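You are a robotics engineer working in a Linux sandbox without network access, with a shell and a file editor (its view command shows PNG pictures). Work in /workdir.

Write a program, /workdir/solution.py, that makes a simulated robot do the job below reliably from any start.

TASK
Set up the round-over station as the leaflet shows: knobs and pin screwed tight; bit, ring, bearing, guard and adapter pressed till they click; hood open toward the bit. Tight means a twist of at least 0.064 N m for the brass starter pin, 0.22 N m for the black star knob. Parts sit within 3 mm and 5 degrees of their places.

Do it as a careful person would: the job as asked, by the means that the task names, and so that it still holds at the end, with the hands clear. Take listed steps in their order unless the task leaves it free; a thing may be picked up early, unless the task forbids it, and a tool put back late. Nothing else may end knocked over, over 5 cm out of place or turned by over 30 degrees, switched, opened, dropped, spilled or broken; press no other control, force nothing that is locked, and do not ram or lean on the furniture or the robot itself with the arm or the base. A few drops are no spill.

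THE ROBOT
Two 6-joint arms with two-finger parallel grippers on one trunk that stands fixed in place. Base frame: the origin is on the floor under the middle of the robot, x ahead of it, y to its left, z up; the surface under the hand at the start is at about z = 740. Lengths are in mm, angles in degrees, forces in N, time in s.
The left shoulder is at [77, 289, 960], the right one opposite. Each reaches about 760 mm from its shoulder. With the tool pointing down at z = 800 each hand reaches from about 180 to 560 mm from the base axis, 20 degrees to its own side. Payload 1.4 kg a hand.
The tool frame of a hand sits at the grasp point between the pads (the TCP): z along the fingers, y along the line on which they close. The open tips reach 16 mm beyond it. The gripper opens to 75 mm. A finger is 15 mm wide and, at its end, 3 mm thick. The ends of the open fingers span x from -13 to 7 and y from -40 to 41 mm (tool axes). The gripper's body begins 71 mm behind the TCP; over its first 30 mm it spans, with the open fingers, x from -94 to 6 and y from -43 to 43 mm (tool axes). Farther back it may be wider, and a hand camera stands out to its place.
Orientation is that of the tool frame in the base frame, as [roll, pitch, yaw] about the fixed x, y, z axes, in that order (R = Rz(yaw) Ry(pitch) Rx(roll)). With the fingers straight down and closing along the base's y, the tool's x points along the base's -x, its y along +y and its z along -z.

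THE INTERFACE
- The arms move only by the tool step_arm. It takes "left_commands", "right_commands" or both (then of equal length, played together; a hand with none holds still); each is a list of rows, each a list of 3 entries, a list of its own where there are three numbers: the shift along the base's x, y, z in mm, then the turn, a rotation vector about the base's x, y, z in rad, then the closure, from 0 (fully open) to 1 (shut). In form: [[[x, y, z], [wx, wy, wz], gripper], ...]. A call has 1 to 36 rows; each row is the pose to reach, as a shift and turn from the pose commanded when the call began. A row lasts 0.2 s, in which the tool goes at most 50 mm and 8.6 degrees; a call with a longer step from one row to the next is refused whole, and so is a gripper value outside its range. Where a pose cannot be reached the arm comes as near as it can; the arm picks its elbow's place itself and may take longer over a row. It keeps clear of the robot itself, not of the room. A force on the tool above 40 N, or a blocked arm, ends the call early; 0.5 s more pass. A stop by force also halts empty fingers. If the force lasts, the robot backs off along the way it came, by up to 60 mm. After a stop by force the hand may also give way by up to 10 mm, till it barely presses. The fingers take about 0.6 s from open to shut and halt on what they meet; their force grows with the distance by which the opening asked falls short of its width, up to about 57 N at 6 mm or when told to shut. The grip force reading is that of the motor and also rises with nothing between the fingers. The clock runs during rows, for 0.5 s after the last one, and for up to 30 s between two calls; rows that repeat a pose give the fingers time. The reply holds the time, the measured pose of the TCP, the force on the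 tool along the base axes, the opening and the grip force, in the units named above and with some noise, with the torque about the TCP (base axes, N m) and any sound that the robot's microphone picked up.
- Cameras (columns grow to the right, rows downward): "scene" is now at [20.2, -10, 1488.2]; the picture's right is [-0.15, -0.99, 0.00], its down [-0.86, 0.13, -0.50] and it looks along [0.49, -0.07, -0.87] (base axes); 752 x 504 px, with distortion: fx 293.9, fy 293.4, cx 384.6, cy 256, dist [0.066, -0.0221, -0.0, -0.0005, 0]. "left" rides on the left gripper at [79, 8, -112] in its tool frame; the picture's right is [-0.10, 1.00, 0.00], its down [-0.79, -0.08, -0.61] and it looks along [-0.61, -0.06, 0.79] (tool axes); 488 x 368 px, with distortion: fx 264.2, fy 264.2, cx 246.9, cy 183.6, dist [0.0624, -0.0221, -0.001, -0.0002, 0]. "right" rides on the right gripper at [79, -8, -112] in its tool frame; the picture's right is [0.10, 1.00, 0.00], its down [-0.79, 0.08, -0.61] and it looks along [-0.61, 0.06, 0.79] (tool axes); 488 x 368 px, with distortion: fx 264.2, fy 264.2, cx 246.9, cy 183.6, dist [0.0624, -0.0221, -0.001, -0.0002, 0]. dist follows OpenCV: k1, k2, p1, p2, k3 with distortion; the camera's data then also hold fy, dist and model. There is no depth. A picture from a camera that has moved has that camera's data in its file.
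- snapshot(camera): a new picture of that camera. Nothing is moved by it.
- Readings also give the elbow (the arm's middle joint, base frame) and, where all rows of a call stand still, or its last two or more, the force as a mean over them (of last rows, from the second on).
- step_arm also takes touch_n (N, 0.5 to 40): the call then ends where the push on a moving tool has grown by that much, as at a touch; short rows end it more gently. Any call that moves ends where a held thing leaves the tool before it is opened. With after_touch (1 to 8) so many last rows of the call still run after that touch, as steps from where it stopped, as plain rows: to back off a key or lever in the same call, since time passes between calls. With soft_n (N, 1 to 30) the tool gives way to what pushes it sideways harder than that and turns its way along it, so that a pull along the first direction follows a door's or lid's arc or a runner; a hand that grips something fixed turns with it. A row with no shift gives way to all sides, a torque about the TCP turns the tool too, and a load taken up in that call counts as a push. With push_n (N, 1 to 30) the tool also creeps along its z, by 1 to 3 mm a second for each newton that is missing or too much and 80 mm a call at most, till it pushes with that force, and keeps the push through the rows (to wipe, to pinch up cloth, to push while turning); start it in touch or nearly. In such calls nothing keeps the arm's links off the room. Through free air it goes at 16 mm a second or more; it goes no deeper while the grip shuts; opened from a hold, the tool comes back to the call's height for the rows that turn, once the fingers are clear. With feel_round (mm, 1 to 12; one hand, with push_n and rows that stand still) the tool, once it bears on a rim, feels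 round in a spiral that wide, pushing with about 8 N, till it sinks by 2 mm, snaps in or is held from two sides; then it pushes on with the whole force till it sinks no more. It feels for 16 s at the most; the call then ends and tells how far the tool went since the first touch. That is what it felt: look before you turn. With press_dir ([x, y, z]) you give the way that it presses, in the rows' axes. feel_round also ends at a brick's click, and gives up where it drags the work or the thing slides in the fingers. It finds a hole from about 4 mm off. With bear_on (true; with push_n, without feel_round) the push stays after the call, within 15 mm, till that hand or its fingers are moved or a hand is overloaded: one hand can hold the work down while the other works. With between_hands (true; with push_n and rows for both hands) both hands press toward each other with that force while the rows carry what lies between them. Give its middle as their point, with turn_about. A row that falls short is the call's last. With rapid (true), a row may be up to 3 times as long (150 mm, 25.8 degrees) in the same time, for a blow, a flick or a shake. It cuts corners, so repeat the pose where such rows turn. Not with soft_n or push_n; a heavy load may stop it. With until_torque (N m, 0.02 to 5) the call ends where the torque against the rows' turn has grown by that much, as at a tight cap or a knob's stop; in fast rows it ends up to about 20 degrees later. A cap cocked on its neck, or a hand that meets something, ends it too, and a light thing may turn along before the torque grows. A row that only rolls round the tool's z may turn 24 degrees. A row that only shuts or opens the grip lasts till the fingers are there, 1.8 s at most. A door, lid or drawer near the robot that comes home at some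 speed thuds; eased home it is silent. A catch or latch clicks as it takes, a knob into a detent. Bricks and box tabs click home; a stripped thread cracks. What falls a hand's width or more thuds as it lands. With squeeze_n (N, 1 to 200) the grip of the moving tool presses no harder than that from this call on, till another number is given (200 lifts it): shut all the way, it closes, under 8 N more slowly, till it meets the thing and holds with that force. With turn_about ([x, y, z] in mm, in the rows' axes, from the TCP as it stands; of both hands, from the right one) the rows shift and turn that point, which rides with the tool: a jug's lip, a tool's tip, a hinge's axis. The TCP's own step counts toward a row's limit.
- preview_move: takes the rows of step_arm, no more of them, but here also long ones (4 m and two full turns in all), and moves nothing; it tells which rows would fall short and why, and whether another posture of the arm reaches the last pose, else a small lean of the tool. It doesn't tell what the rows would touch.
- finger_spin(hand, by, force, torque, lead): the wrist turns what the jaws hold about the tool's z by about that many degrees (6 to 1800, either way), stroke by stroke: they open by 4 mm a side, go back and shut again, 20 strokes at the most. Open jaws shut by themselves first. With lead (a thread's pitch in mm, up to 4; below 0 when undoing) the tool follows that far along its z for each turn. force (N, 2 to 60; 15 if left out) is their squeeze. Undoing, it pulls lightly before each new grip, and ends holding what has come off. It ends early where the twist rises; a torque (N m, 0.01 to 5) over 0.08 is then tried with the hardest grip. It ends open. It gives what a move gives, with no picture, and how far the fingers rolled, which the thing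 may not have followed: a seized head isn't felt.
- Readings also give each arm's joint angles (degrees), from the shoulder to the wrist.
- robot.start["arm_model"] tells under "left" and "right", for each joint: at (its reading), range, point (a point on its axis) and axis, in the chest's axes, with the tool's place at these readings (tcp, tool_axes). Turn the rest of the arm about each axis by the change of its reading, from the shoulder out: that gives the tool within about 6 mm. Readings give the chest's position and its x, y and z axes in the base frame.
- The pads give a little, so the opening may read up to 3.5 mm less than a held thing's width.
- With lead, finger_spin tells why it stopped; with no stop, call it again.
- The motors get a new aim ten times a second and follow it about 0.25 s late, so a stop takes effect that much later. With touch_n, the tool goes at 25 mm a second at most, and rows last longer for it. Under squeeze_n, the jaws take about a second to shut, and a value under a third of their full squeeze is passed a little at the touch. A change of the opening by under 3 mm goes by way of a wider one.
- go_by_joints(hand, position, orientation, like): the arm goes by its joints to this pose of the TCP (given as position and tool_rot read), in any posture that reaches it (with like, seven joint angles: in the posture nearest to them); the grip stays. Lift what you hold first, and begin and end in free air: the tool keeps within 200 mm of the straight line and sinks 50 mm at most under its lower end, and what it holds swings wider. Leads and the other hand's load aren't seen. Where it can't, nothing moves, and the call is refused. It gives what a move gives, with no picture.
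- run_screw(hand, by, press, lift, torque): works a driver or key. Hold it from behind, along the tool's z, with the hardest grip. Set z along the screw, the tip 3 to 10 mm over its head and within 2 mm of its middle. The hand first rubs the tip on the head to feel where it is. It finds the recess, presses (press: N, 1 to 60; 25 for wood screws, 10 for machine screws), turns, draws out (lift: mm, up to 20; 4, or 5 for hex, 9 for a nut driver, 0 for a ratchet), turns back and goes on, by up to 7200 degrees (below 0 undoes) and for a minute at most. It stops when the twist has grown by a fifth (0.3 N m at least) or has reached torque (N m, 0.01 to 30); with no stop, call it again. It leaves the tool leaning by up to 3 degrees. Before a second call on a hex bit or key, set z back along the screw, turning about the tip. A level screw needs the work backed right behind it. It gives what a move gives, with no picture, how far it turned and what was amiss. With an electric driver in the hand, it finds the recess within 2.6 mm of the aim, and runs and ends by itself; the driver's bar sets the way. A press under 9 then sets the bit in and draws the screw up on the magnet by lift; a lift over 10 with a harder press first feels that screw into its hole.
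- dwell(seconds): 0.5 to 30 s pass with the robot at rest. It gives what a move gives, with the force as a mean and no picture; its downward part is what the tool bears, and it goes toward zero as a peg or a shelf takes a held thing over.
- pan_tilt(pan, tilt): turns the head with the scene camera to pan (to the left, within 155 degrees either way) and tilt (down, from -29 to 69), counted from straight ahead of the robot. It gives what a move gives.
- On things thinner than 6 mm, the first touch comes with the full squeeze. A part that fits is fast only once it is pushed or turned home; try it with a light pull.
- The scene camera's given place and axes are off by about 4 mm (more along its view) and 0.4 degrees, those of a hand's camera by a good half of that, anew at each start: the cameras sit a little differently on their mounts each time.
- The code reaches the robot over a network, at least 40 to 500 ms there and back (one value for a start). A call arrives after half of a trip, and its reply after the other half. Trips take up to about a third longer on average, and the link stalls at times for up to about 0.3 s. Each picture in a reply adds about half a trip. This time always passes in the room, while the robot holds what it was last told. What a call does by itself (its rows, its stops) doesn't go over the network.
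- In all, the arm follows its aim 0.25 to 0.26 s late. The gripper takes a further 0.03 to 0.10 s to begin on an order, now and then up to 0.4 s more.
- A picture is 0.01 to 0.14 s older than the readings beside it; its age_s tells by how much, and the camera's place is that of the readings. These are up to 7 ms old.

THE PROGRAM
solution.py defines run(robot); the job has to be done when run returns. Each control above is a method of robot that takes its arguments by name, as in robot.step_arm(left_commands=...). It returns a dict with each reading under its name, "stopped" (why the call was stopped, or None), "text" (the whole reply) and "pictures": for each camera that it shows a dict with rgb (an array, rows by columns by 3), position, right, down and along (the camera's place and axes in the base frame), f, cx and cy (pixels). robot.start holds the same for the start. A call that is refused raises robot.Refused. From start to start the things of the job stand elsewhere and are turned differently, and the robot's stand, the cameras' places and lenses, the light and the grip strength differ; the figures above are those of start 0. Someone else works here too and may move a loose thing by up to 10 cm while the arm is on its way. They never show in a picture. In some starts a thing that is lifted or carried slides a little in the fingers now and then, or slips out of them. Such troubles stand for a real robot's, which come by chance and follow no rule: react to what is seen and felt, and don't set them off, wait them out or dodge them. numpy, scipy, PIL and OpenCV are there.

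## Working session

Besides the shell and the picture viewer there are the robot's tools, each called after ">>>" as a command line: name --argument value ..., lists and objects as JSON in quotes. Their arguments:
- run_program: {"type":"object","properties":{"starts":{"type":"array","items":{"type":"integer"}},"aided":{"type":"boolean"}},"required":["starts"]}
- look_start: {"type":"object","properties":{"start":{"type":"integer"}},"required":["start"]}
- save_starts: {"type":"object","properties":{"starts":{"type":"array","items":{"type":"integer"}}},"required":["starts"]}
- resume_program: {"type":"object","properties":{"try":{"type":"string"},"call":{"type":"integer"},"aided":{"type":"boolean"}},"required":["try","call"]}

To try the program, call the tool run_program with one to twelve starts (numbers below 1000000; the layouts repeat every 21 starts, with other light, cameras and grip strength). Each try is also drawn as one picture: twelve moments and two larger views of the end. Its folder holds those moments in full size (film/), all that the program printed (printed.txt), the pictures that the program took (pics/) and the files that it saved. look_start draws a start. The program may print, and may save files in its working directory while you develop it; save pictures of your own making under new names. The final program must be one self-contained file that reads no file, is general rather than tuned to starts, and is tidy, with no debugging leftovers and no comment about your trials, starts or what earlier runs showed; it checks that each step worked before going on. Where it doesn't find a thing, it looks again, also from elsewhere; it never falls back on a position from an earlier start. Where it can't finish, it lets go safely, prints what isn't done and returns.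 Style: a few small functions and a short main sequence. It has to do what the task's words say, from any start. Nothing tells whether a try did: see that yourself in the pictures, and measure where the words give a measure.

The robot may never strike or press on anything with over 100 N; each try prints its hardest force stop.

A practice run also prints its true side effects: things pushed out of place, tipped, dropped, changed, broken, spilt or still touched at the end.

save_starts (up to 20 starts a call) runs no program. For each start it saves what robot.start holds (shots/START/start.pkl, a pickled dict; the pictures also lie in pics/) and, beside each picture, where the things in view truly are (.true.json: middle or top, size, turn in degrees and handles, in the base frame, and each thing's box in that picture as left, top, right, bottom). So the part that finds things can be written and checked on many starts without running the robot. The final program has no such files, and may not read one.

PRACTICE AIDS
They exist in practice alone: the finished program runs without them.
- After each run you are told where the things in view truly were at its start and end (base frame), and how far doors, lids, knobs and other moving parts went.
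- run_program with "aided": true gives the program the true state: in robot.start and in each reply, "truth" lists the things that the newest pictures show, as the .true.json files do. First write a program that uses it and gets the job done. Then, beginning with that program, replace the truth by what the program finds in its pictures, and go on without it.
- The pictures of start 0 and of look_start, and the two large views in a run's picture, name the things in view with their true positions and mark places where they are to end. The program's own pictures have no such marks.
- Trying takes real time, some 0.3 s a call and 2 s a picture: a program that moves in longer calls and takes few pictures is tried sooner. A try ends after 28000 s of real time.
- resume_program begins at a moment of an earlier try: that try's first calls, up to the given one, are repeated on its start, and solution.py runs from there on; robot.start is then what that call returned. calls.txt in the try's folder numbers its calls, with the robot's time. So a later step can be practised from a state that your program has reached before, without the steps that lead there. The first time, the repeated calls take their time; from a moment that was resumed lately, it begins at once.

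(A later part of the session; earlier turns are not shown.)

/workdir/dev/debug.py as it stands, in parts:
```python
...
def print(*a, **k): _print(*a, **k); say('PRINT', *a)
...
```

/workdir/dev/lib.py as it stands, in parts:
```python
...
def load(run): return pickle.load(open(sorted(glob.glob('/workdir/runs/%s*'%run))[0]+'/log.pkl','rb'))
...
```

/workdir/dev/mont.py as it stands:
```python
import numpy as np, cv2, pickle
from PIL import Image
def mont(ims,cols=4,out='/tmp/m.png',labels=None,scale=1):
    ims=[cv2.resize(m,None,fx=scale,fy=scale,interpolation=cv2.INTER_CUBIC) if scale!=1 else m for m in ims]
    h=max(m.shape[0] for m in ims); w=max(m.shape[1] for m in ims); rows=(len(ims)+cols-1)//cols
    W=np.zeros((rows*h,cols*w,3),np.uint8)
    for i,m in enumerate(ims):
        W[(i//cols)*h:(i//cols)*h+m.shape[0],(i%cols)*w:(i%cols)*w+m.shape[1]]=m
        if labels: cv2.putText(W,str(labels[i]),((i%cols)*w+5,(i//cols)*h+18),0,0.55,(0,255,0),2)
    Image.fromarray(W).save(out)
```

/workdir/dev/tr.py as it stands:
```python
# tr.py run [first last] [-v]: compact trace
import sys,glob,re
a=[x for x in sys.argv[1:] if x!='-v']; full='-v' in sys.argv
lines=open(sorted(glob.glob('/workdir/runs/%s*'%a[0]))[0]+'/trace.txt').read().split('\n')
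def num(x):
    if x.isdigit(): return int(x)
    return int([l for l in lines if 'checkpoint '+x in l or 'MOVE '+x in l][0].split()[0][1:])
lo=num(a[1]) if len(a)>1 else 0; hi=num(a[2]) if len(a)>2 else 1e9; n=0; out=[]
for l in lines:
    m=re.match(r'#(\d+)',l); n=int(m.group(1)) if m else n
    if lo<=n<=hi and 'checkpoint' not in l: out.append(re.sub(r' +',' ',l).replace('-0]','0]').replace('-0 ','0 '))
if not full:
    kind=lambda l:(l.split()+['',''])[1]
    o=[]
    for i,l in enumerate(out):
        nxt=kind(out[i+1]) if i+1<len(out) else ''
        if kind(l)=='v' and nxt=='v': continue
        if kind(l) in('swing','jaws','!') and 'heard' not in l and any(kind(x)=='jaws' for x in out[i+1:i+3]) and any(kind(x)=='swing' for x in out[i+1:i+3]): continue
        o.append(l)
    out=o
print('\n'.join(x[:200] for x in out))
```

```bash
cd /workdir/dev; python3 tr.py 019_start3 8 40 | cut -c1-215 | head -24; python3 - <<'EOF'
from lib import *
L=load('019_start3'); print([l['n'] for l in L if l['call']=='snapshot'][:14])
EOF
```

```text
#8 look plate 0.97 bit 0.69 (431.3 338.2 743.9 y-19.5 t0.1) <438 331 769 y-20 t0>
#11 v [0.8 0.5 0.7|-0.1 -0.0 -0.0] [-1 0 0]
#12 jaws 30.5 [-2 0 1]
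#14 look plate 1.00 bit 0.84 (432.0 338.0 780.2 y-19.8 t0.4) <439 331 805 y-20 t0>
#14 insert
#15 ! stopped stopped in row 19 (left hand): the held thing left the tool; the comma
#15 PRINT Trouble: the bit slipped out of the fingers.
#15 withdraw
#16 jaws 47.6 [1 0 0]
#17 locate
#19 look plate 0.77
#19 search bit True (532.8 212.9 829.9 y129.7 t130.9) <502 273 773 y-72 t67> 13/0.78/0.38/532,212,y129,t130 8/0.70/0.42/561,199,y69,t128 6/0.66/0.31/538,205,y153,t130
#21 look plate 1.00
#21 search bit False (533.2 213.1 829.9 y129.7 t130.9) <502 273 773 y-72 t67> 12/0.67/0.47/573,183,y-169,t127 5/0.55/0.70/575,219,y147,t64 5/0.64/0.23/526,251,y41,t131
#23 look plate 0.86
#23 search bit True (521.2 197.3 801.3 y-75.3 t67.0) <502 273 773 y-72 t67> 12/0.73/0.40/521,197,y-75,t66 6/0.67/0.28/488,199,y69,t130 5/0.59/0.33/502,204,y47,t133
#25 look plate 0.67
#25 search bit False (521.5 197.3 801.3 y-75.3 t67.0) <502 273 773 y-72 t67> 15/0.63/0.60/523,219,y-136,t66 4/0.62/0.23/548,174,y16,t63 3/0.53/0.59/518,196,y-156,t67
#29 look plate 0.85
#29 search bit True (592.3 233.9 820.2 y7.8 t129.1) <502 273 773 y-72 t67> 14/0.89/0.49/592,233,y7,t129 11/0.78/0.21/615,178,y28,t65 9/0.64/0.40/564,140,y-46,t68
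#33 look plate 0.78
#33 search bit False (592.3 233.9 820.2 y7.8 t129.1) <502 273 773 y-72 t67> 11/0.72/0.35/562,199,y68,t129 8/0.61/0.53/559,178,y148,t130 5/0.61/0.31/592,253,y7,t129
#35 look plate 0.85
#35 search bit True (470.8 304.0 847.5 y146.0 t129.0) <502 273 773 y-72 t67> 9/0.76/0.24/470,303,y145,t129 8/0.68/0.31/473,314,y73,t128 6/0.64/0.29/477,291,y-53,t68
[3, 5, 8, 14, 19, 21, 23, 25, 29, 33, 35, 37, 40, 43]
```

```bash
cd /workdir; wc -l src/*.py; cat src/s1_shapes.py
```

```text
  297 src/s1_shapes.py
   70 src/s2_kin.py
  491 src/s3_world.py
  181 src/s4_motion.py
  153 src/s5_plan.py
  366 src/s6_job.py
 1558 total
"""Sets up the round-over station as its leaflet shows.

Every thing has a small solid model. Its edges are fitted to each picture, and one
Kalman filter joins these fits to the places of the things, the seat of a part in the
fingers and the errors of the arms and cameras. Lengths are in mm, angles in rad.
"""
from collections import namedtuple
from contextlib import suppress
from functools import lru_cache, partial
from itertools import product

import cv2
import numpy as np
from numpy.linalg import inv, norm
from scipy.spatial import ConvexHull
from scipy.spatial.transform import Rotation

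TABLE, NOWHERE = 740.0, -1000.0
HANDS = ("left", "right")
DEG = np.pi / 180


class Trouble(Exception):
    """A step did not work."""


# ---------------------------------------------------------------- poses

def pose(shift=(0, 0, 0), turn=(0, 0, 0)):
    T = np.eye(4)
    T[:3, :3], T[:3, 3] = Rotation.from_rotvec(turn).as_matrix(), shift
    return T


def at(x=0.0, y=0.0, z=0.0, yaw=0.0):
    return pose((x, y, z), (0, 0, yaw))


def moved(T, step):
    """T shifted and turned about its own origin, along the base axes."""
    out = pose(T[:3, 3] + step[:3], step[3:])
    out[:3, :3] = out[:3, :3] @ T[:3, :3]
    return out


def step_between(A, B):
    """The step for which moved(A, step) is B."""
    return np.r_[B[:3, 3] - A[:3, 3], Rotation.from_matrix(B[:3, :3] @ A[:3, :3].T).as_rotvec()]


def carry(T, points):
    return points @ T[:3, :3].T + T[:3, 3]


def adjoint(T):
    R = T[:3, :3]
    return np.block([[R, np.cross(T[:3, 3], R.T).T], [np.zeros((3, 3)), R]])


def yaw_of(T):
    return np.arctan2(T[1, 0], T[0, 0])


def tilt_of(T):
    return np.arccos(np.clip(T[2, 2], -1, 1))


def degrees(first, last, gap):
    return np.arange(first, last + .1, gap) * DEG


def unit(v):
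    return v / (norm(v, axis=-1, keepdims=True) + 1e-12)


# ---------------------------------------------------------------- solids

def line(a, b, gap=3.0):
    """Samples (place and direction) of a straight edge."""
    a, b = np.array(a, float), np.array(b, float)
    length = norm(b - a)
    n = int(max(1, min(length / gap, 8 + length / 10)))
    return np.c_[a + np.outer((np.arange(n) + .5) / n, b - a), np.tile(unit(b - a), (n, 1))]


def loop(outline, z):
    corners = np.c_[outline, np.full(len(outline), z)]
    return np.vstack([line(a, b) for a, b in zip(corners, np.roll(corners, -1, 0))])


def circle(x, y, r, z):
    a = np.linspace(0, 2 * np.pi, int(10 + 2 * r), endpoint=False)
    return np.c_[x + r * np.cos(a), y + r * np.sin(a), z + 0 * a, -np.sin(a), np.cos(a), 0 * a]


class Solid:
    """A convex piece with its colour, its edges and upright bores (x, y, radius)."""

    def __init__(self, corners, colour, edges=(), bores=(), barrel=None):
        self.corners = np.array(corners, float)
        self.colour, self.bores, self.barrel = colour, bores, barrel
        self.edges = np.vstack([*edges, np.zeros((0, 6))])
        hull = ConvexHull(self.corners)
        self.planes = np.unique(hull.equations.round(5), axis=0)
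        self.volume = hull.volume - sum(np.pi * r * r for _, _, r in bores) * np.ptp(self.corners[:, 2])
        self.middle = (self.corners.max(0) + self.corners.min(0)) / 2
        self.radius = norm(self.corners - self.middle, axis=1).max()

    def edges_from(self, eye):
        """The edges, with the two sides of a cylinder as that eye sees them."""
        if not self.barrel:
            return self.edges
        x, y, r, low, high = self.barrel
        toward = np.arctan2(eye[1] - y, eye[0] - x)
        aside = np.arccos(min(1, r / np.hypot(eye[0] - x, eye[1] - y)))
        feet = [(x + r * np.cos(a), y + r * np.sin(a)) for a in (toward - aside, toward + aside)]
        return np.vstack([self.edges] + [line((*p, low), (*p, high), 2) for p in feet])


def slab(outline, low, high):
    return [(*p, z) for p in outline for z in (low, high)]


def rectangle(x0, x1, y0, y1):
    return [(x0, y0), (x1, y0), (x1, y1), (x0, y1)]


def box(x0, x1, y0, y1, low, high, colour, bores=(), marks=()):
    outline = rectangle(x0, x1, y0, y1)
    edges = [loop(outline, low), loop(outline, high), *marks]
    edges += [line((*p, low), (*p, high)) for p in outline] + [circle(*b, high) for b in bores]
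    return Solid(slab(outline, low, high), colour, edges, bores)


def rod(r, low, high, colour, bore=0, marks=(), x=0, y=0):
    rims = [circle(x, y, radius, z) for radius in (r, bore) if radius for z in (low, high)]
    return Solid(np.vstack(rims)[:, :3], colour, [*rims, *marks],
                 [(x, y, bore)] if bore else [], (x, y, r, low, high))


def disc(r):
    return circle(0, 0, r, 0)[:, :2]


METAL = (np.nan,) * 3
WHITE, BLACK, DARK, GREY = (175, 182, 185), (25, 26, 29), (48, 50, 53), (58, 65, 72)
WOOD, BOARD, BRASS, SLATE = (165, 145, 110), (115, 88, 58), (120, 92, 34), (105, 115, 120)
YELLOW, ORANGE, RED, BLUE = (158, 128, 32), (175, 82, 30), (152, 51, 46), (31, 58, 112)
CHERRY = (145, 100, 72)


def plate_shape():
    """From the middle of the recess, at the top; x points away from the robot."""
    arrow = [(0, 110.3), (-6.9, 96.1), (-2.2, 96.1), (-2.2, 76.8), (2.2, 76.8), (2.2, 96.1), (6.9, 96.1)]
    marks = [circle(x, y, 4, 0) for x in (-62.5, 133.5) for y in (-137.8, 137.8)]
    marks += [loop(np.add(arrow, (-54.5, 0)), 0), circle(0, 0, 28, -6.4)]
    foot = rectangle(-74.3, 144.8, -149.5, 149.5)
    return [box(-74.6, 145.1, -149.8, 149.8, -6.4, 0, WHITE, [(0, 0, 28), (-50, -64.9, 3.1)], marks),
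            Solid(slab(foot, -39.8, -6.4), BLACK, [loop(foot, -39.8)], [(0, 0, 28)]),
            Solid(slab(disc(28), -30, -6.4), BLACK, [circle(0, 0, 21.7, -6.4)], [(0, 0, 21.7)]),
            rod(12.2, -30, -11.4, METAL, 5.6),
            rod(3, 0, 15.5, METAL, x=68, y=100), rod(3, 0, 15.5, METAL, x=68, y=-100)]


def holder_shape():
    return [box(-120, 120, -80, 80, 0, 18, WOOD, [(-95, 48, 6.9), (-95, 0, 3.5)]),
            rod(21, 18, 26, CHERRY, x=23, y=40), rod(6, 18, 23.2, CHERRY, x=-95, y=-48),
            box(40.2, 54.2, -62.2, -18.2, 18, 38, CHERRY),
            *[box(92.3, 106.3, y - 30, y + 30, 18, 46, CHERRY) for y in (-41, 41)],
            *[rod(2.5, 18, 26, METAL, x=-41, y=y) for y in (-40, 40)]]


def bit_shape():
    solids = [rod(5.8, 0, 25.4, METAL), rod(2.9, 40.3, 49.4, METAL)]
    angles = np.array([-85, -65, -45, -25, -5, 15, 35, 55, 78]) * DEG
    radii = np.array([10.9, 11.9, 12.1, 13.8, 15.9, 16.2, 16.2, 16.2, 16.2])
    for side in (1, -1):
        rim = side * np.c_[radii * np.cos(angles), radii * np.sin(angles)]
        edges = [line((*p, z), (*q, z)) for k, z in ((1, 25.4), (1, 33.8), (.6, 40.3))
                 for p, q in zip(k * rim[:-1], k * rim[1:])]
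        rim = np.vstack([rim, -rim[:1]])
        solids += [Solid(slab(rim, 25.4, 33.8), YELLOW, edges), Solid(slab(.6 * rim, 33.8, 40.3), YELLOW)]
    return solids


def knob_shape():
    a = np.linspace(0, 2 * np.pi, 40, endpoint=False)
    star = np.c_[np.cos(a), np.sin(a)] * (14.75 + 2.55 * np.cos(5 * a))[:, None]
    edges = [loop(star, 42), loop(star, 55.5), circle(0, 0, 3.5, 55.5)]
    lobes = [Solid(slab(np.roll(star, 3 - 8 * i, 0)[:7], 42, 55.5), DARK) for i in range(5)]
    return [rod(8.7, 0, 42, DARK), Solid(slab(disc(12.2), 42, 55.5), DARK, edges), *lobes]


def fence_shape():
    """From the middle between its two holes, at the underside."""
    bridge = [line((x, -29.7, z), (x, 29.7, z)) for x in (16.6, 26.4) for z in (0, 5.7)]
    solids = [box(-58.4, -40.5, -140, 140, 28.4, 49.9, METAL),
              Solid(slab(rectangle(16.6, 26.4, -29.7, 29.7), 0, 5.7), METAL, bridge)]
    for s in (-1, 1):
        solids += [box(-58.4, -40.5, s * 22.2, s * 140, 0, 28.4, BOARD),
                   box(-40.5, 26.4, s * 29.7, s * 140, 0, 5.7, METAL, [(0, s * 100, 3.3)])]
        solids += [rod(2.95, 49.9, 58.9, METAL, x=-49.4, y=s * y) for y in (14, 72, 112)]
    return solids


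def hood_shape():
    """Open toward -x."""
    outer, inner = rectangle(-28, 28.3, -29.2, 29.2), rectangle(-28, 25.3, -26.2, 26.2)
    foot = outer + inner[::-1]
    edges = [loop(outer, 35.1), loop(foot, 0), line((*inner[0], 32.1), (*inner[3], 32.1))]
    edges += [line((*p, 0), (*p, 35.1)) for p in outer] + [line((*p, 0), (*p, 32.1)) for p in inner[::3]]
    walls = rectangle(-28, 28.3, -29.2, -26.2), rectangle(-28, 28.3, 26.2, 29.2), rectangle(25.3, 28.3, -29.2, 29.2)
    return [Solid(slab(outer, 32.1, 35.1), GREY, edges), rod(15.8, 35.1, 54, GREY, 12.8),
            *[Solid(slab(wall, 0, 32.1), GREY) for wall in walls]]


def feather_shape():
    """From the middle between its two holes, at the underside of the bar; so is the guard."""
    return [box(-9.2, 8, -33.7, 33.7, 0, 9.7, YELLOW, [(0, -20, 3.1), (0, 20, 3.1)]),
            box(-18.4, -9.2, -33.7, 33.7, -7.2, 9.7, YELLOW), box(-8.5, 7.7, -11.1, 11.1, 9.7, 27.2, YELLOW),
            Solid(slab(rectangle(-18.4, -9.2, -31.7, 31.7), -28, -7.2), YELLOW)]


def guard_shape():
    return [box(-9.1, 8, -25, 25, 0, 17.7, ORANGE, [(0, -14, 3.1), (0, 14, 3.1)]),
            box(-51.2, -9.1, -25.4, 25.4, 0, 3.7, ORANGE), box(-53.8, -51.2, -25.4, 25.4, -19.4, 3.7, ORANGE)]


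def leaflet_shape():
    corners = np.array([(0, -210, 0), (0, 210, 0), (149, 210, 258), (149, -210, 258)], float)
    edges = [line(a, b) for a, b in zip(corners, np.roll(corners, -1, 0))]
    return [Solid([*corners, *(corners + (3, 0, 0))], WHITE, edges)]


def finger_shape(side):
    """One finger in the tool frame, with the gripper shut."""
    sections = [[(front, side * outer, z), (back, side * inner, z), (front, side * inner, z),
                 (back, side * (.3 * inner + .7 * outer), z)]
                for z, front, back, inner, outer in ((16, 5.1, -4, 0, 2.95), (8, 6.25, -12.5, 0, 3.55),
                                                     (-9, 5, -25.6, .3, 7.3), (-26, 6.4, -42.8, 1.8, 12.5),
                                                     (-44, 6.2, -56, 2, 20.4), (-72, 8, -85, 2, 27))]
    solids = []
    for i, (a, b) in enumerate(zip(sections, sections[1:])):
        edges = [line(a[k], b[k], 1.5) for k in (0, 1) if i < 4] + ([line(a[2], a[0], .9)] if i == 0 else [])
        solids.append(Solid(a + b, (55, 55, 60), edges))
    return solids


SHAPES = {
    "table": [Solid(slab(rectangle(100, 950, -620, 900), -20, 0), SLATE)],
    "stand": [Solid(slab(rectangle(-90, 160, -420, 420), 850, 900), BLACK)],
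    "plate": plate_shape(), "leaflet": leaflet_shape(), "holder": holder_shape(),
    "bit": bit_shape(), "ring": [rod(27.7, 0, 6.4, RED, 17.9)],
    "pin": [rod(6.8, 0, 29, BRASS), rod(3, -9, 0, METAL)],
    "bearing": [rod(9.5, 0, 7.4, METAL, marks=[circle(0, 0, 8.1, 7.4), circle(0, 0, 5, 7.4)])],
    "knob": knob_shape(), "featherboard": feather_shape(), "guard": guard_shape(),
    "fence": fence_shape(), "hood": hood_shape(),
    "adapter": [rod(19.6, 0, 20.3, BLUE), rod(17.2, 20.3, 44.9, BLUE, 13.3)],
    "palm": [Solid(slab(rectangle(-94, 10, -68, 68), -101, -55), DARK)],
}
FINGERS = {side: finger_shape(side) for side in (-1, 1)}
ON_HOLDER = {
    "bit": at(-95, 48, 4), "pin": at(-95, 0, 18), "bearing": at(-95, -48, 23.2), "ring": at(23, 40, 26),
    "left knob": at(-41, 40, 18, -.31), "right knob": at(-41, -40, 18, -.31), "guard": at(47.2, -40.2, 38),
    "left featherboard": at(99.3, 41, 46), "right featherboard": at(99.3, -41, 46),
}
ROUND = ("bit", "ring", "bearing", "pin", "knob", "adapter")


def kind_of(name):
    return name.split()[-1]


def corners_of(name):
    return np.vstack([solid.corners for solid in SHAPES[kind_of(name)]])


def centre_of(name):
    solids = SHAPES[kind_of(name)]
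    return np.average([solid.middle for solid in solids], 0, [solid.volume for solid in solids])


@lru_cache
def stances(kind):
    """The poses in which a part rests steadily on a level surface, with its centre over the origin."""
    spins, found = degrees(0, 330 * (kind == "bit"), 30), []
    points = np.vstack([carry(at(yaw=spin), corners_of(kind) - centre_of(kind)) for spin in spins])
    rocked = np.c_[np.cos(degrees(0, 330, 30)), np.sin(degrees(0, 330, 30)), np.full(12, 2.5)]
    up = lambda T: abs(T[2, 2]) if kind in ("ring", "bearing") else tilt_of(T) if kind in ROUND else T[2, :3]
    for *normal, depth in sorted(ConvexHull(points).equations, key=lambda plane: -plane[3]):
        T = pose((0, 0, -depth), Rotation.align_vectors([(0, 0, -1)], [normal])[0].as_rotvec())
        steady = (points @ T[:3, :3].T @ unit(rocked).T).min(0).max() < depth + .1
        if steady and all(norm(up(T) - up(other)) > .3 for other in found):
            found.append(T @ at(*-centre_of(kind)))
    return found
```

```bash
cd /workdir; cat src/s3_world.py
```

```text
# ---------------------------------------------------------------- what is known of the room

def doubt(across, up, tilt, yaw):
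    """Standard deviations of a pose, from mm and degrees."""
    return np.array([across, across, up, tilt * DEG, tilt * DEG, yaw * DEG])


SLACK = doubt(.6, .6, .15, .15)
STANDING, LYING, SEATED = doubt(10, .3, .1, 7), doubt(8, 1, 4, 8), doubt(.25, .25, .3, .6)
NUDGED, SLID = doubt(4, 1, 1, 4), doubt(3, 3, 6, 3)
SEEN = .45


class World:
    """Kalman filter. A frame rests on its parent: the base (None), a thing or a hand."""

    def __init__(self):
        self.x, self.P = np.zeros(0), np.zeros((0, 0))
        self.slots, self.rest, self.parent, self.spin = {}, {}, {}, {}
        self.read, self.basis, self.opening = {}, {}, {}
        self.things = []
        for hand in HANDS:
            self.forget(hand + " arm", ARM_DOUBT)
            self.forget(hand + " slack", SLACK)
        self.put("table", None, at(z=TABLE), np.zeros(6))
        self.put("stand", None, at(), np.zeros(6))

    def saved(self):
        return {key: value.copy() for key, value in vars(self).items()}

    def restore(self, state):
        self.__dict__ = {key: value.copy() for key, value in state.items()}

    def forget(self, key, sigma):
        if key not in self.slots:
            self.slots[key] = len(self.x) + np.arange(len(sigma))
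            self.x, self.P = np.pad(self.x, (0, len(sigma))), np.pad(self.P, (0, len(sigma)))
        i = self.slots[key]
        self.x[i] = self.P[i] = self.P[:, i] = 0
        self.loosen(key, sigma)

    def loosen(self, key, sigma):
        """Add doubt; that about a thing counts along the base axes."""
        i = self.slots[key]
        axes = np.kron(np.eye(2), self.pose(key)[:3, :3]) if key in self.things else np.eye(len(i))
        self.P[np.ix_(i, i)] += axes.T * np.square(sigma) @ axes

    def put(self, name, parent, rest, sigma):
        self.parent[name], self.rest[name] = parent, rest
        if kind_of(name) in SHAPES and name not in self.things:
            self.things.append(name)
        self.forget(name, sigma)

    def attach(self, name, parent, sigma):
        """Leave a thing where it is, and let it follow another frame from now on."""
        self.put(name, parent, inv(self.pose(parent)) @ self.pose(name), sigma)

    def respin(self, name, angle, sigma):
        """Turn a round part's model within its frame."""
        self.spin[name] = self.spin.get(name, 0) + angle
        self.loosen(name, sigma)

    def note_arm(self, hand, read, q):
        if hand in self.read:
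            kept = np.exp(-norm(step_between(self.read[hand], read) * [1, 1, 1, 200, 200, 200]) / 150)
            i = self.slots[hand + " slack"]
            self.x[i] *= kept
            self.P[i] *= kept
            self.P[:, i] *= kept
            self.loosen(hand + " slack", SLACK * np.sqrt(1 - kept ** 2))
        self.read[hand], self.basis[hand] = read, error_basis(hand, q)

    def arm_error(self, hand, basis):
        return basis @ self.x[self.slots[hand + " arm"]] + self.x[self.slots[hand + " slack"]]

    def pose(self, name):
        if name is None:
            return np.eye(4)
        if name in HANDS:
            return moved(self.read[name], self.arm_error(name, self.basis[name]))
        return self.pose(self.parent[name]) @ self.rest[name] @ pose(*np.split(self.x[self.slots[name]], 2))

    def jacobian(self, name):
        """The twist of a frame about the base's origin for each entry of the state."""
        if name is None:
            return np.zeros((6, len(self.x)))
        if name in HANDS:
            J, about = self.jacobian(None), adjoint(at(*self.pose(name)[:3, 3]))
            J[:, self.slots[name + " arm"]], J[:, self.slots[name + " slack"]] = about @ self.basis[name], about
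            return J
        J = self.jacobian(self.parent[name])
        J[:, self.slots[name]] = adjoint(self.pose(name))
        return J

    def family(self, name):
        """A thing and all that rests on it."""
        return [name] + [n for child in self.things if self.parent[child] == name for n in self.family(child)]

    def root(self, name):
        return self.root(self.parent[name]) if self.parent[name] in self.things else name

    def pieces(self, name):
        """The solids of a thing or of a hand's fingers, with their poses."""
        T = self.pose(name)
        if name in HANDS:
            return [(T @ at(y=side * self.opening[name] / 2), FINGERS[side]) for side in (-1, 1)]
        return [(T @ at(yaw=self.spin.get(name, 0)), SHAPES[kind_of(name)])]

    def scene(self, without=()):
        palms = [(self.pose(hand), SHAPES["palm"]) for hand in HANDS if hand not in without]
        return palms + [p for name in (*self.things, *HANDS) if name not in without for p in self.pieces(name)]


def cast(pieces, eye, rays):
    """Distance, colour and upward part of the normal where each ray first meets a solid."""
    depth, colour, up = np.full(len(rays), np.inf), np.full((len(rays), 3), np.nan), np.zeros(len(rays))
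    for T, solids in pieces:
        start, ways = carry(inv(T), eye), rays @ T[:3, :3]
        for solid in solids:
            centre = solid.middle - start
            k = np.flatnonzero(centre @ centre - (ways @ centre) ** 2 < solid.radius ** 2)
            if not len(k):
                continue
            normals = solid.planes[:, :3]
            closing = ways[k] @ normals.T + 1e-9
            reach = -(normals @ start + solid.planes[:, 3]) / closing
            entries = np.where(closing < 0, reach, -np.inf)
            enter, leave = entries.max(1), np.where(closing > 0, reach, np.inf).min(1)
            rising = (normals @ T[2, :3])[entries.argmax(1)]
            for x, y, r in solid.bores:
                flat = ways[k, :2]
                off = start[:2] + flat * enter[:, None] - (x, y)
                a, b, c = (flat * flat).sum(1) + 1e-12, (off * flat).sum(1), (off * off).sum(1) - r * r
                enter = np.where(c < 0, enter + (np.sqrt(np.maximum(b * b - a * c, 0)) - b) / a, enter)
                rising = np.where(c < 0, 0, rising)
            hit = (0 < enter) & (enter < np.minimum(leave, depth[k]))
            depth[k[hit]], colour[k[hit]], up[k[hit]] = enter[hit], solid.colour, rising[hit]
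    return depth, colour, up


def clearance(pieces, points):
    """How far each point stays from the solids at least, up to 40 mm."""
    gaps = np.full(len(points), 40.0)
    for T, solids in pieces:
        corners, local = np.vstack([solid.corners for solid in solids]), carry(inv(T), points)
        near = np.flatnonzero(((local > corners.min(0) - 40) & (local < corners.max(0) + 40)).all(1))
        for solid in solids if len(near) else ():
            k = near[((local[near] - solid.middle) ** 2).sum(1) < (solid.radius + 40) ** 2]
            outside = (local[k] @ solid.planes[:, :3].T + solid.planes[:, 3]).max(1)
            for x, y, r in solid.bores:
                outside = np.maximum(outside, r - norm(local[k, :2] - (x, y), axis=1))
            gaps[k] = np.minimum(gaps[k], outside)
    return gaps


def gaps_at(pieces, poses, points):
    """The clearance of a body with these points, at each of some poses."""
    placed = points @ poses[:, :3, :3].transpose(0, 2, 1) + poses[:, None, :3, 3]
    return clearance(pieces, placed.reshape(-1, 3)).reshape(len(poses), len(points)).min(1)


# ---------------------------------------------------------------- pictures

def camera_pose(picture):
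    axes = np.array([picture["right"], picture["down"], picture["along"]]).T
    return pose(picture["position"], Rotation.from_matrix(axes).as_rotvec())


class Picture:
    def __init__(self, data, camera):
        self.frame, self.rgb, self.fields = camera + " camera", data["rgb"].astype(np.float32), {}
        self.size = np.array(self.rgb.shape[1::-1])
        self.f, self.c = np.array([data["f"], data["fy"]]), np.array([data["cx"], data["cy"]])
        self.dist = np.array(data["dist"], float)
        smooth = cv2.GaussianBlur(self.rgb, (0, 0), .7)
        gx, gy = cv2.Sobel(smooth, -1, 1, 0, scale=.25), cv2.Sobel(smooth, -1, 0, 1, scale=.25)
        scale = 1 / (np.sqrt((gx * gx + gy * gy).sum(2, keepdims=True)) + 20)
        gx, gy = gx * scale, gy * scale
        self.gradients = np.dstack([gx, gy, (gx * gx - gy * gy).sum(2), 2 * (gx * gy).sum(2)])

    def pixels(self, points):
        """Where points in the camera's frame show."""
        z = np.maximum(points[..., 2], 1e-3)
        x, y = np.clip(points[..., 0] / z, -1.7, 1.7), np.clip(points[..., 1] / z, -1.2, 1.2)
        k1, k2, p1, p2, k3 = self.dist
        r = x * x + y * y
        gain = 1 + r * (k1 + r * (k2 + r * k3)) + 2 * (p1 * y + p2 * x)
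        return np.stack([x * gain + p2 * r, y * gain + p1 * r], -1) * self.f + self.c

    def rays(self, pixels):
        K = np.array([[self.f[0], 0, self.c[0]], [0, self.f[1], self.c[1]], [0, 0, 1]])
        flat = cv2.undistortPoints(pixels.reshape(-1, 1, 2), K, self.dist).reshape(-1, 2)
        return unit(np.c_[flat, np.ones(len(flat))])

    def inside(self, pixels):
        return ((pixels > 3) & (pixels < self.size - 4)).all(-1)

    def response(self, pixels, edges, blur):
        """How well the picture's gradients suit the edges, for each set of pixel places."""
        if blur not in self.fields:
            field = cv2.GaussianBlur(self.gradients, (0, 0), blur) * np.sqrt(1 + blur ** 2 / 2, dtype=np.float32)
            field[[0, -1]] = field[:, [0, -1]] = 0
            self.fields[blur] = field.reshape(-1, 8)
        u, v = np.clip(pixels + .5, 0, self.size - 1).astype(np.int32).T
        n, step = edges.normals, edges.steps
        plain = np.where(step.any(1), .3, 1)
        wanted = np.c_[step * n[:, :1], step * n[:, 1:], plain * (n[:, 0] ** 2 - n[:, 1] ** 2), plain * 2 * n.prod(1)]
        found = self.fields[blur].take((v * self.size[0] + u).T, axis=0)
        return found.reshape(len(found), -1) @ wanted.astype(np.float32).ravel()

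    def profiles(self, edges, reach):
        """The contrast across each edge, in steps of half a pixel."""
        offsets = np.arange(-reach - 1, reach + 1.1, .5)
        along = edges.normals[:, ::-1] * (1, -1)
        across = edges.pixels[:, None] + offsets[:, None] * edges.normals[:, None]
        rgb = sum(cv2.remap(self.rgb, (across + k * along[:, None]).astype(np.float32), None, cv2.INTER_CUBIC,
                            borderMode=cv2.BORDER_REPLICATE) for k in (-.8, 0, .8)) / 3
        change = (rgb[:, 4:] + rgb[:, 3:-1] - rgb[:, :-4] - rgb[:, 1:-3]) / 3
        size, agreed = norm(change, axis=2), np.einsum("nsc,nc->ns", change, edges.steps)
        agreed = np.maximum(agreed, 0) * np.clip(1.4 * agreed / (size + 1e-6), 0, 1)
        return np.where(edges.steps.any(1)[:, None], agreed, size), offsets[2:-2]


def nearest_peaks(profiles, offsets, expected, width):
    """For each edge, the offset and weight of the clearest contrast near the expected offset."""
    middle = profiles[:, 1:-1]
    peak = (middle >= profiles[:, :-2]) & (middle > profiles[:, 2:]) & (middle > 4)
    worth = peak * middle / (middle + 15) * np.exp(-.5 * ((offsets[1:-1] - expected[:, None]) / width) ** 2)
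    i, j = np.arange(len(worth)), worth.argmax(1)
    a, b, c = profiles[i, j], profiles[i, j + 1], profiles[i, j + 2]
    found = worth[i, j] > 0
    return found * (offsets[j + 1] + .25 * (a - c) / np.minimum(a - 2 * b + c, -1e-6)), found * b / (b + 15)


class Edges:
    """The edge samples of some things that a picture should show."""

    def __init__(self, world, picture, names, blockers, most=2000):
        camera = world.pose(picture.frame)
        eye, into = camera[:3, 3], inv(camera)
        parts = [(i, into @ T, solid.edges_from(carry(inv(T), eye)))
                 for i, name in enumerate(names) for T, solids in world.pieces(name) for solid in solids]
        self.owners = np.concatenate([np.full(len(e), i) for i, _, e in parts])
        self.points = np.vstack([carry(T, e[:, :3]) for _, T, e in parts])
        ways = np.vstack([e[:, 3:] @ T[:3, :3].T for _, T, e in parts])
        self.pixels = picture.pixels(self.points)
        along = picture.pixels(self.points + .5 * ways) - self.pixels
        self.normals, self.steps = unit(along)[:, ::-1] * (1, -1), np.zeros_like(ways)
        depth = self.points[:, 2]
        self.keep((depth > 30) & picture.inside(self.pixels) & (norm(along, axis=1) * depth > .1 * picture.f[0]))
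        self.thin(3 * most)
        if len(self.points):
            self.drop_hidden(picture, camera, blockers)
        self.thin(most)

    def keep(self, which):
        self.__dict__ = {key: value[which] for key, value in vars(self).items()}

    def thin(self, most):
        self.keep(np.random.default_rng(0).permutation(len(self.points))[:most])

    def drop_hidden(self, picture, camera, blockers):
        """Also notes the change of colour across an edge, where the model can tell it."""
        beside = [picture.rays(self.pixels + k * self.normals) for k in (1.3, -1.3)]
        rays = np.vstack([unit(self.points), *beside]) @ camera[:3, :3].T
        depth, colour, up = (a.reshape(3, len(self.points), -1) for a in cast(blockers, camera[:3, 3], rays))
        lit = colour * (.8 + .2 * up)
        step = np.nan_to_num(lit[1] - lit[2]) * (colour[1] != colour[2]).any(1, keepdims=True)
        self.steps = unit(step) * (norm(step, axis=1, keepdims=True) > 35)
        self.keep((depth[..., 0] + [[1], [12], [12]] > norm(self.points, axis=1)).all(0))

    def flow(self, picture):
        """Pixel motion for a twist of the samples in the camera's frame."""
        x, y, z = self.points.T
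        shift = np.moveaxis(np.array([[z, 0 * z, -x], [0 * z, z, -y]]) / z ** 2, 2, 0) * picture.f[:, None]
        return np.concatenate([shift, np.cross(self.points[:, None], shift)], axis=2)


# ---------------------------------------------------------------- fitting the models

def relative(world, picture, names):
    """The twists of things in the camera's frame for each entry of the state."""
    into, own = adjoint(inv(world.pose(picture.frame))), world.jacobian(picture.frame)
    return np.vstack([into @ (world.jacobian(name) - own) for name in names])


def align(picture, edges, spread):
    """Random search for the twist, within its covariance, that lays the edges on the picture."""
    rng, flow = np.random.default_rng(0), edges.flow(picture)
    metric, firmness = np.einsum("nij,nik->jk", flow, flow) / len(flow), inv(spread)
    width = np.sqrt(np.trace(metric @ spread))
    if width < 1.2:
        return np.zeros(6)

    def draw(covariance, n):
        return rng.normal(size=(n, 6)) @ np.linalg.cholesky((covariance + covariance.T) / 2).T

    twists = draw(2 * spread, int(np.clip(300 * width, 800, 4000)))
    for blur in [b for b in (6, 4, 3, 2, 1.5) if b < width / 2] + [1.5, 1, 1]:
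        places = edges.pixels + (twists @ flow.reshape(-1, 6).T).reshape(len(twists), -1, 2)
        worth = picture.response(places, edges, blur) - .3 * ((twists @ firmness) * twists).sum(1)
        best = twists[np.argsort(-worth)[:24]]
        steps = draw(inv(firmness + metric / blur ** 2), 600) * rng.uniform(.1, 1, (600, 1))
        twists = np.vstack([best, np.tile(best, (25, 1)) + steps])
    return best[0]


def fit(world, picture, names, least=SEEN):
    """Fit things that move as one. Returns how much of each shows as its model says (nan: out of view).

    The filter takes the result in only if the share of all edges is at least `least`; else all shares are 0.
    """
    start = world.x.copy()
    edges = Edges(world, picture, names, world.scene(), 300)
    if len(edges.points) < 12:
        return dict.fromkeys(names, np.nan)
    G = relative(world, picture, names[:1])
    scatter = adjoint(at(*edges.points.mean(0))) * doubt(.06, .12, .06, .06)
    spread = G @ world.P @ G.T + scatter @ scatter.T
    world.x += world.P @ G.T @ np.linalg.solve(spread, align(picture, edges, spread))
    for widths in ((2.5, 2, 1.5, 1), (1, .8, .7)):
        edges, G = Edges(world, picture, names, world.scene()), relative(world, picture, names)
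        if len(edges.points) < 12:
            world.x = start
            return dict.fromkeys(names, np.nan)
        n = len(edges.points)
        A = np.zeros((n, len(names), 6))
        A[np.arange(n), edges.owners] = np.einsum("ni,nij->nj", edges.normals, edges.flow(picture))
        A = A.reshape(n, -1)
        spread = G @ world.P @ G.T + np.kron(np.eye(len(names)), scatter @ scatter.T)
        profiles, offsets = picture.profiles(edges, 2 + int(2 * widths[0]))
        behind, twist = G @ (start - world.x), np.zeros(len(G))
        for width in widths:
            found, weight = nearest_peaks(profiles, offsets, A @ twist, width)
            weight *= np.where(edges.steps.any(1), 1, .6) / (1 + ((found - A @ twist) / (.7 * width)) ** 2) ** 2
            information = A.T @ (A * weight[:, None])
            gain = inv(np.eye(len(G)) + information @ spread)
            pull = gain @ A.T @ (weight * (found - A @ behind))
            twist = behind + spread @ pull
        world.x = start + world.P @ G.T @ pull
    met = (weight > 0) & (abs(found - A @ twist) < 1)
    if met.mean() < least:
        world.x = start
        return dict.fromkeys(names, 0.0)
    world.P -= world.P @ G.T @ gain @ information @ G @ world.P
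    world.P = (world.P + world.P.T) / 2
    counts = np.bincount(edges.owners, minlength=len(names))
    return {name: met[edges.owners == i].mean() if counts[i] >= 12 else np.nan for i, name in enumerate(names)}


def best_fit(world, picture, names, enough, second_thoughts):
    """Fit; where the match is weak, try again after each of some changes to the world, and keep the best."""
    before, shares = world.saved(), fit(world, picture, names)
    to_beat, after = shares[names[0]] + .1, world.saved()
    for change in second_thoughts if shares[names[0]] < enough else ():
        world.restore(before)
        change()
        other = fit(world, picture, names)
        if other[names[0]] > to_beat:
            shares, to_beat, after = other, other[names[0]], world.saved()
    world.restore(after)
    return shares


def second_thoughts(world, name):
    """Ways in which a thing may have moved: nudged, spun, or slid and tipped in the fingers."""
    T, hand, spins = world.pose(name), world.parent[name], degrees(0, {"bit": 160, "knob": 60}.get(kind_of(name), 0), 18)
    changes = [partial(world.respin, name, spin, SLID if hand in HANDS else NUDGED) for spin in spins]
    if hand in HANDS:
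        pads = world.pose(hand) @ at(z=8)
        slips = [at(z=-slide) for slide in (7, 14, 21)]
        slips += [pads @ pose(turn=(0, tip, 0)) @ inv(pads) for tip in degrees(-36, 36, 18) if tip]
        changes += [partial(world.put, name, hand, inv(world.pose(hand)) @ slip @ T, SLID) for slip in slips]
    return changes


# ---------------------------------------------------------------- searching a picture

def shade(rgb):
    """Hue and brightness, in units of their usual spread."""
    total = rgb.sum(-1, keepdims=True) + 30
    return np.concatenate([(rgb + 10) / total / .045, np.log(total) / .3], -1).astype(np.float32)


def rendered(world, picture, pieces, low, high, n):
    """A grid of pixels with the points, in the camera's frame, and the colours that the model shows there."""
    pixels = np.array(list(product(*np.linspace(low, high, n).T)))
    pixels = pixels[picture.inside(pixels)]
    camera, rays = world.pose(picture.frame), picture.rays(pixels)
    depth, colour, _ = cast(pieces, camera[:3, 3], rays @ camera[:3, :3].T)
    hit = np.isfinite(depth)
    return pixels[hit], rays[hit] * depth[hit, None], colour[hit]


def balanced(world, picture):
    """The picture's shades, with its light and colour cast taken out."""
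    pixels, _, colours = rendered(world, picture, world.scene(), (4, 4), picture.size - 5, 40)
    u, v = pixels.astype(int).T
    return shade(cv2.blur(picture.rgb, (2, 2)) / np.nanmedian(picture.rgb[v, u] / colours, axis=0))


def likeness(shades, pixels, colours):
    """How far each set of pixels has these colours, from 0 to 1; metal may have any."""
    u, v = np.moveaxis(np.clip(pixels + .5, 0, np.array(shades.shape[1::-1]) - 1).astype(np.int32), -1, 0)
    return np.nan_to_num(np.exp(-.5 * np.square(shades[v, u] - shade(colours)).sum(-1)), nan=.5).mean(-1)


def looks_of(world, picture, name, others, most):
    """A thing's visible edges, and points on its faces with their colours."""
    own = [piece for member in world.family(name) for piece in world.pieces(member)]
    edges = Edges(world, picture, world.family(name), own + others, most)
    if len(edges.points) < 20:
        return edges, [], []
    return edges, *rendered(world, picture, own, edges.pixels.min(0), edges.pixels.max(0), int(most ** .5))[1:]


def evidence(world, picture, shades, name):
    """How many of a thing's edges show sharply in the picture, their share, and how far its colours match."""
    edges, points, colours = looks_of(world, picture, name, world.scene(world.family(name)), 900)
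    if not len(points):
        return 0, 0, 0
    edges.steps *= 0
    profiles, offsets = picture.profiles(edges, 4)
    sharp = profiles[:, abs(offsets) <= 1].max(1) - np.median(profiles, 1) > 3.5
    return sharp.sum(), sharp.mean(), likeness(shades, picture.pixels(points), colours)


def surface(world, name, places):
    """The points that a thing would land on from above at these places, and whether it is level there."""
    sky = np.array([400, 0, 1e6])
    rays = unit(np.c_[places, np.full(len(places), TABLE)] - sky)
    depth, _, up = cast(world.scene([*world.family(name), *HANDS]), sky, rays)
    return sky + rays * np.minimum(depth, sky[2])[:, None], up > .99


def free_spots(world, picture, name, area):
    """Level places with room for a thing, that no other thing hides. The area also gives their greatest height."""
    spots, level = surface(world, name, list(product(np.arange(*area[:2], 6), np.arange(*area[2:4], 6))))
    probes = spots[level & (spots[:, 2] < area[4])] + (0, 0, 30)
    room = min(*corners_of(name).max(0)[:2], *-corners_of(name).min(0)[:2], 30) - 8
    camera, others = world.pose(picture.frame), world.scene(["table", *world.family(name)])
    ways = probes - camera[:3, 3]
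    clear = (cast(others, camera[:3, 3], unit(ways))[0] > norm(ways, axis=1)) & (clearance(others, probes) > room)
    return probes[clear & picture.inside(picture.pixels(carry(inv(camera), probes)))] - (0, 0, 30)


def candidates(world, picture, shades, name, area, poses):
    """The likeliest places of a thing that rests in one of these poses."""
    camera, spots, found, kept = world.pose(picture.frame), free_spots(world, picture, name, area), [], []
    if not len(spots):
        return []
    middle = spots[norm(spots - spots.mean(0), axis=1).argmin()]
    blur = np.clip(round(6 * picture.f[0] / norm(middle - camera[:3, 3])), 2, 6)
    shifts = ((spots - middle) @ camera[:3, :3])[:, None].astype(np.float32)
    for stance in poses:
        world.put(name, None, at(*middle) @ stance, STANDING)
        edges, points, colours = looks_of(world, picture, name, world.pieces("table"), 90)
        if len(points):
            worth = np.concatenate([picture.response(picture.pixels(edges.points + part), edges, blur)
                                    * likeness(shades, picture.pixels(points + part), colours)
                                    for part in np.array_split(shifts, 1 + len(shifts) // 500)]) / len(edges.points)
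            found += [(worth[i], at(*spots[i]) @ stance) for i in np.argsort(-worth)[:20]]
    for _, T in sorted(found, key=lambda pair: -pair[0]):
        if len(kept) < 10 and all(norm(step_between(T, other) * [1, 1, 1, 60, 60, 60]) > 20 for other in kept):
            kept.append(T)
    return kept


def try_pose(world, picture, shades, name, T):
    """Fit a thing from a guess. Returns how much speaks for it there (0: too little), and the fitted world."""
    before = world.saved()
    world.put(name, None, T, STANDING if tilt_of(T) < DEG else LYING)
    fit(world, picture, world.family(name), 0)
    count, share, alike = evidence(world, picture, shades, name)
    after = world.saved()
    world.restore(before)
    return (count * (2 - 1 / share) * alike if share > .72 and alike > .2 else 0), after


def search(world, picture, name, area, poses, guesses=()):
    """Look for a thing all over an area, and at some guessed poses. Returns whether it was found."""
    before = world.saved()
    world.put(name, None, at(z=NOWHERE), STANDING)
    shades = balanced(world, picture)
    guesses = [*guesses, *candidates(world, picture, shades, name, area, poses)]
    trials = [try_pose(world, picture, shades, name, T) for T in guesses]
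    worth, after = max([(0, before), *trials], key=lambda trial: trial[0])
    world.restore(after)
    return worth > 0
```

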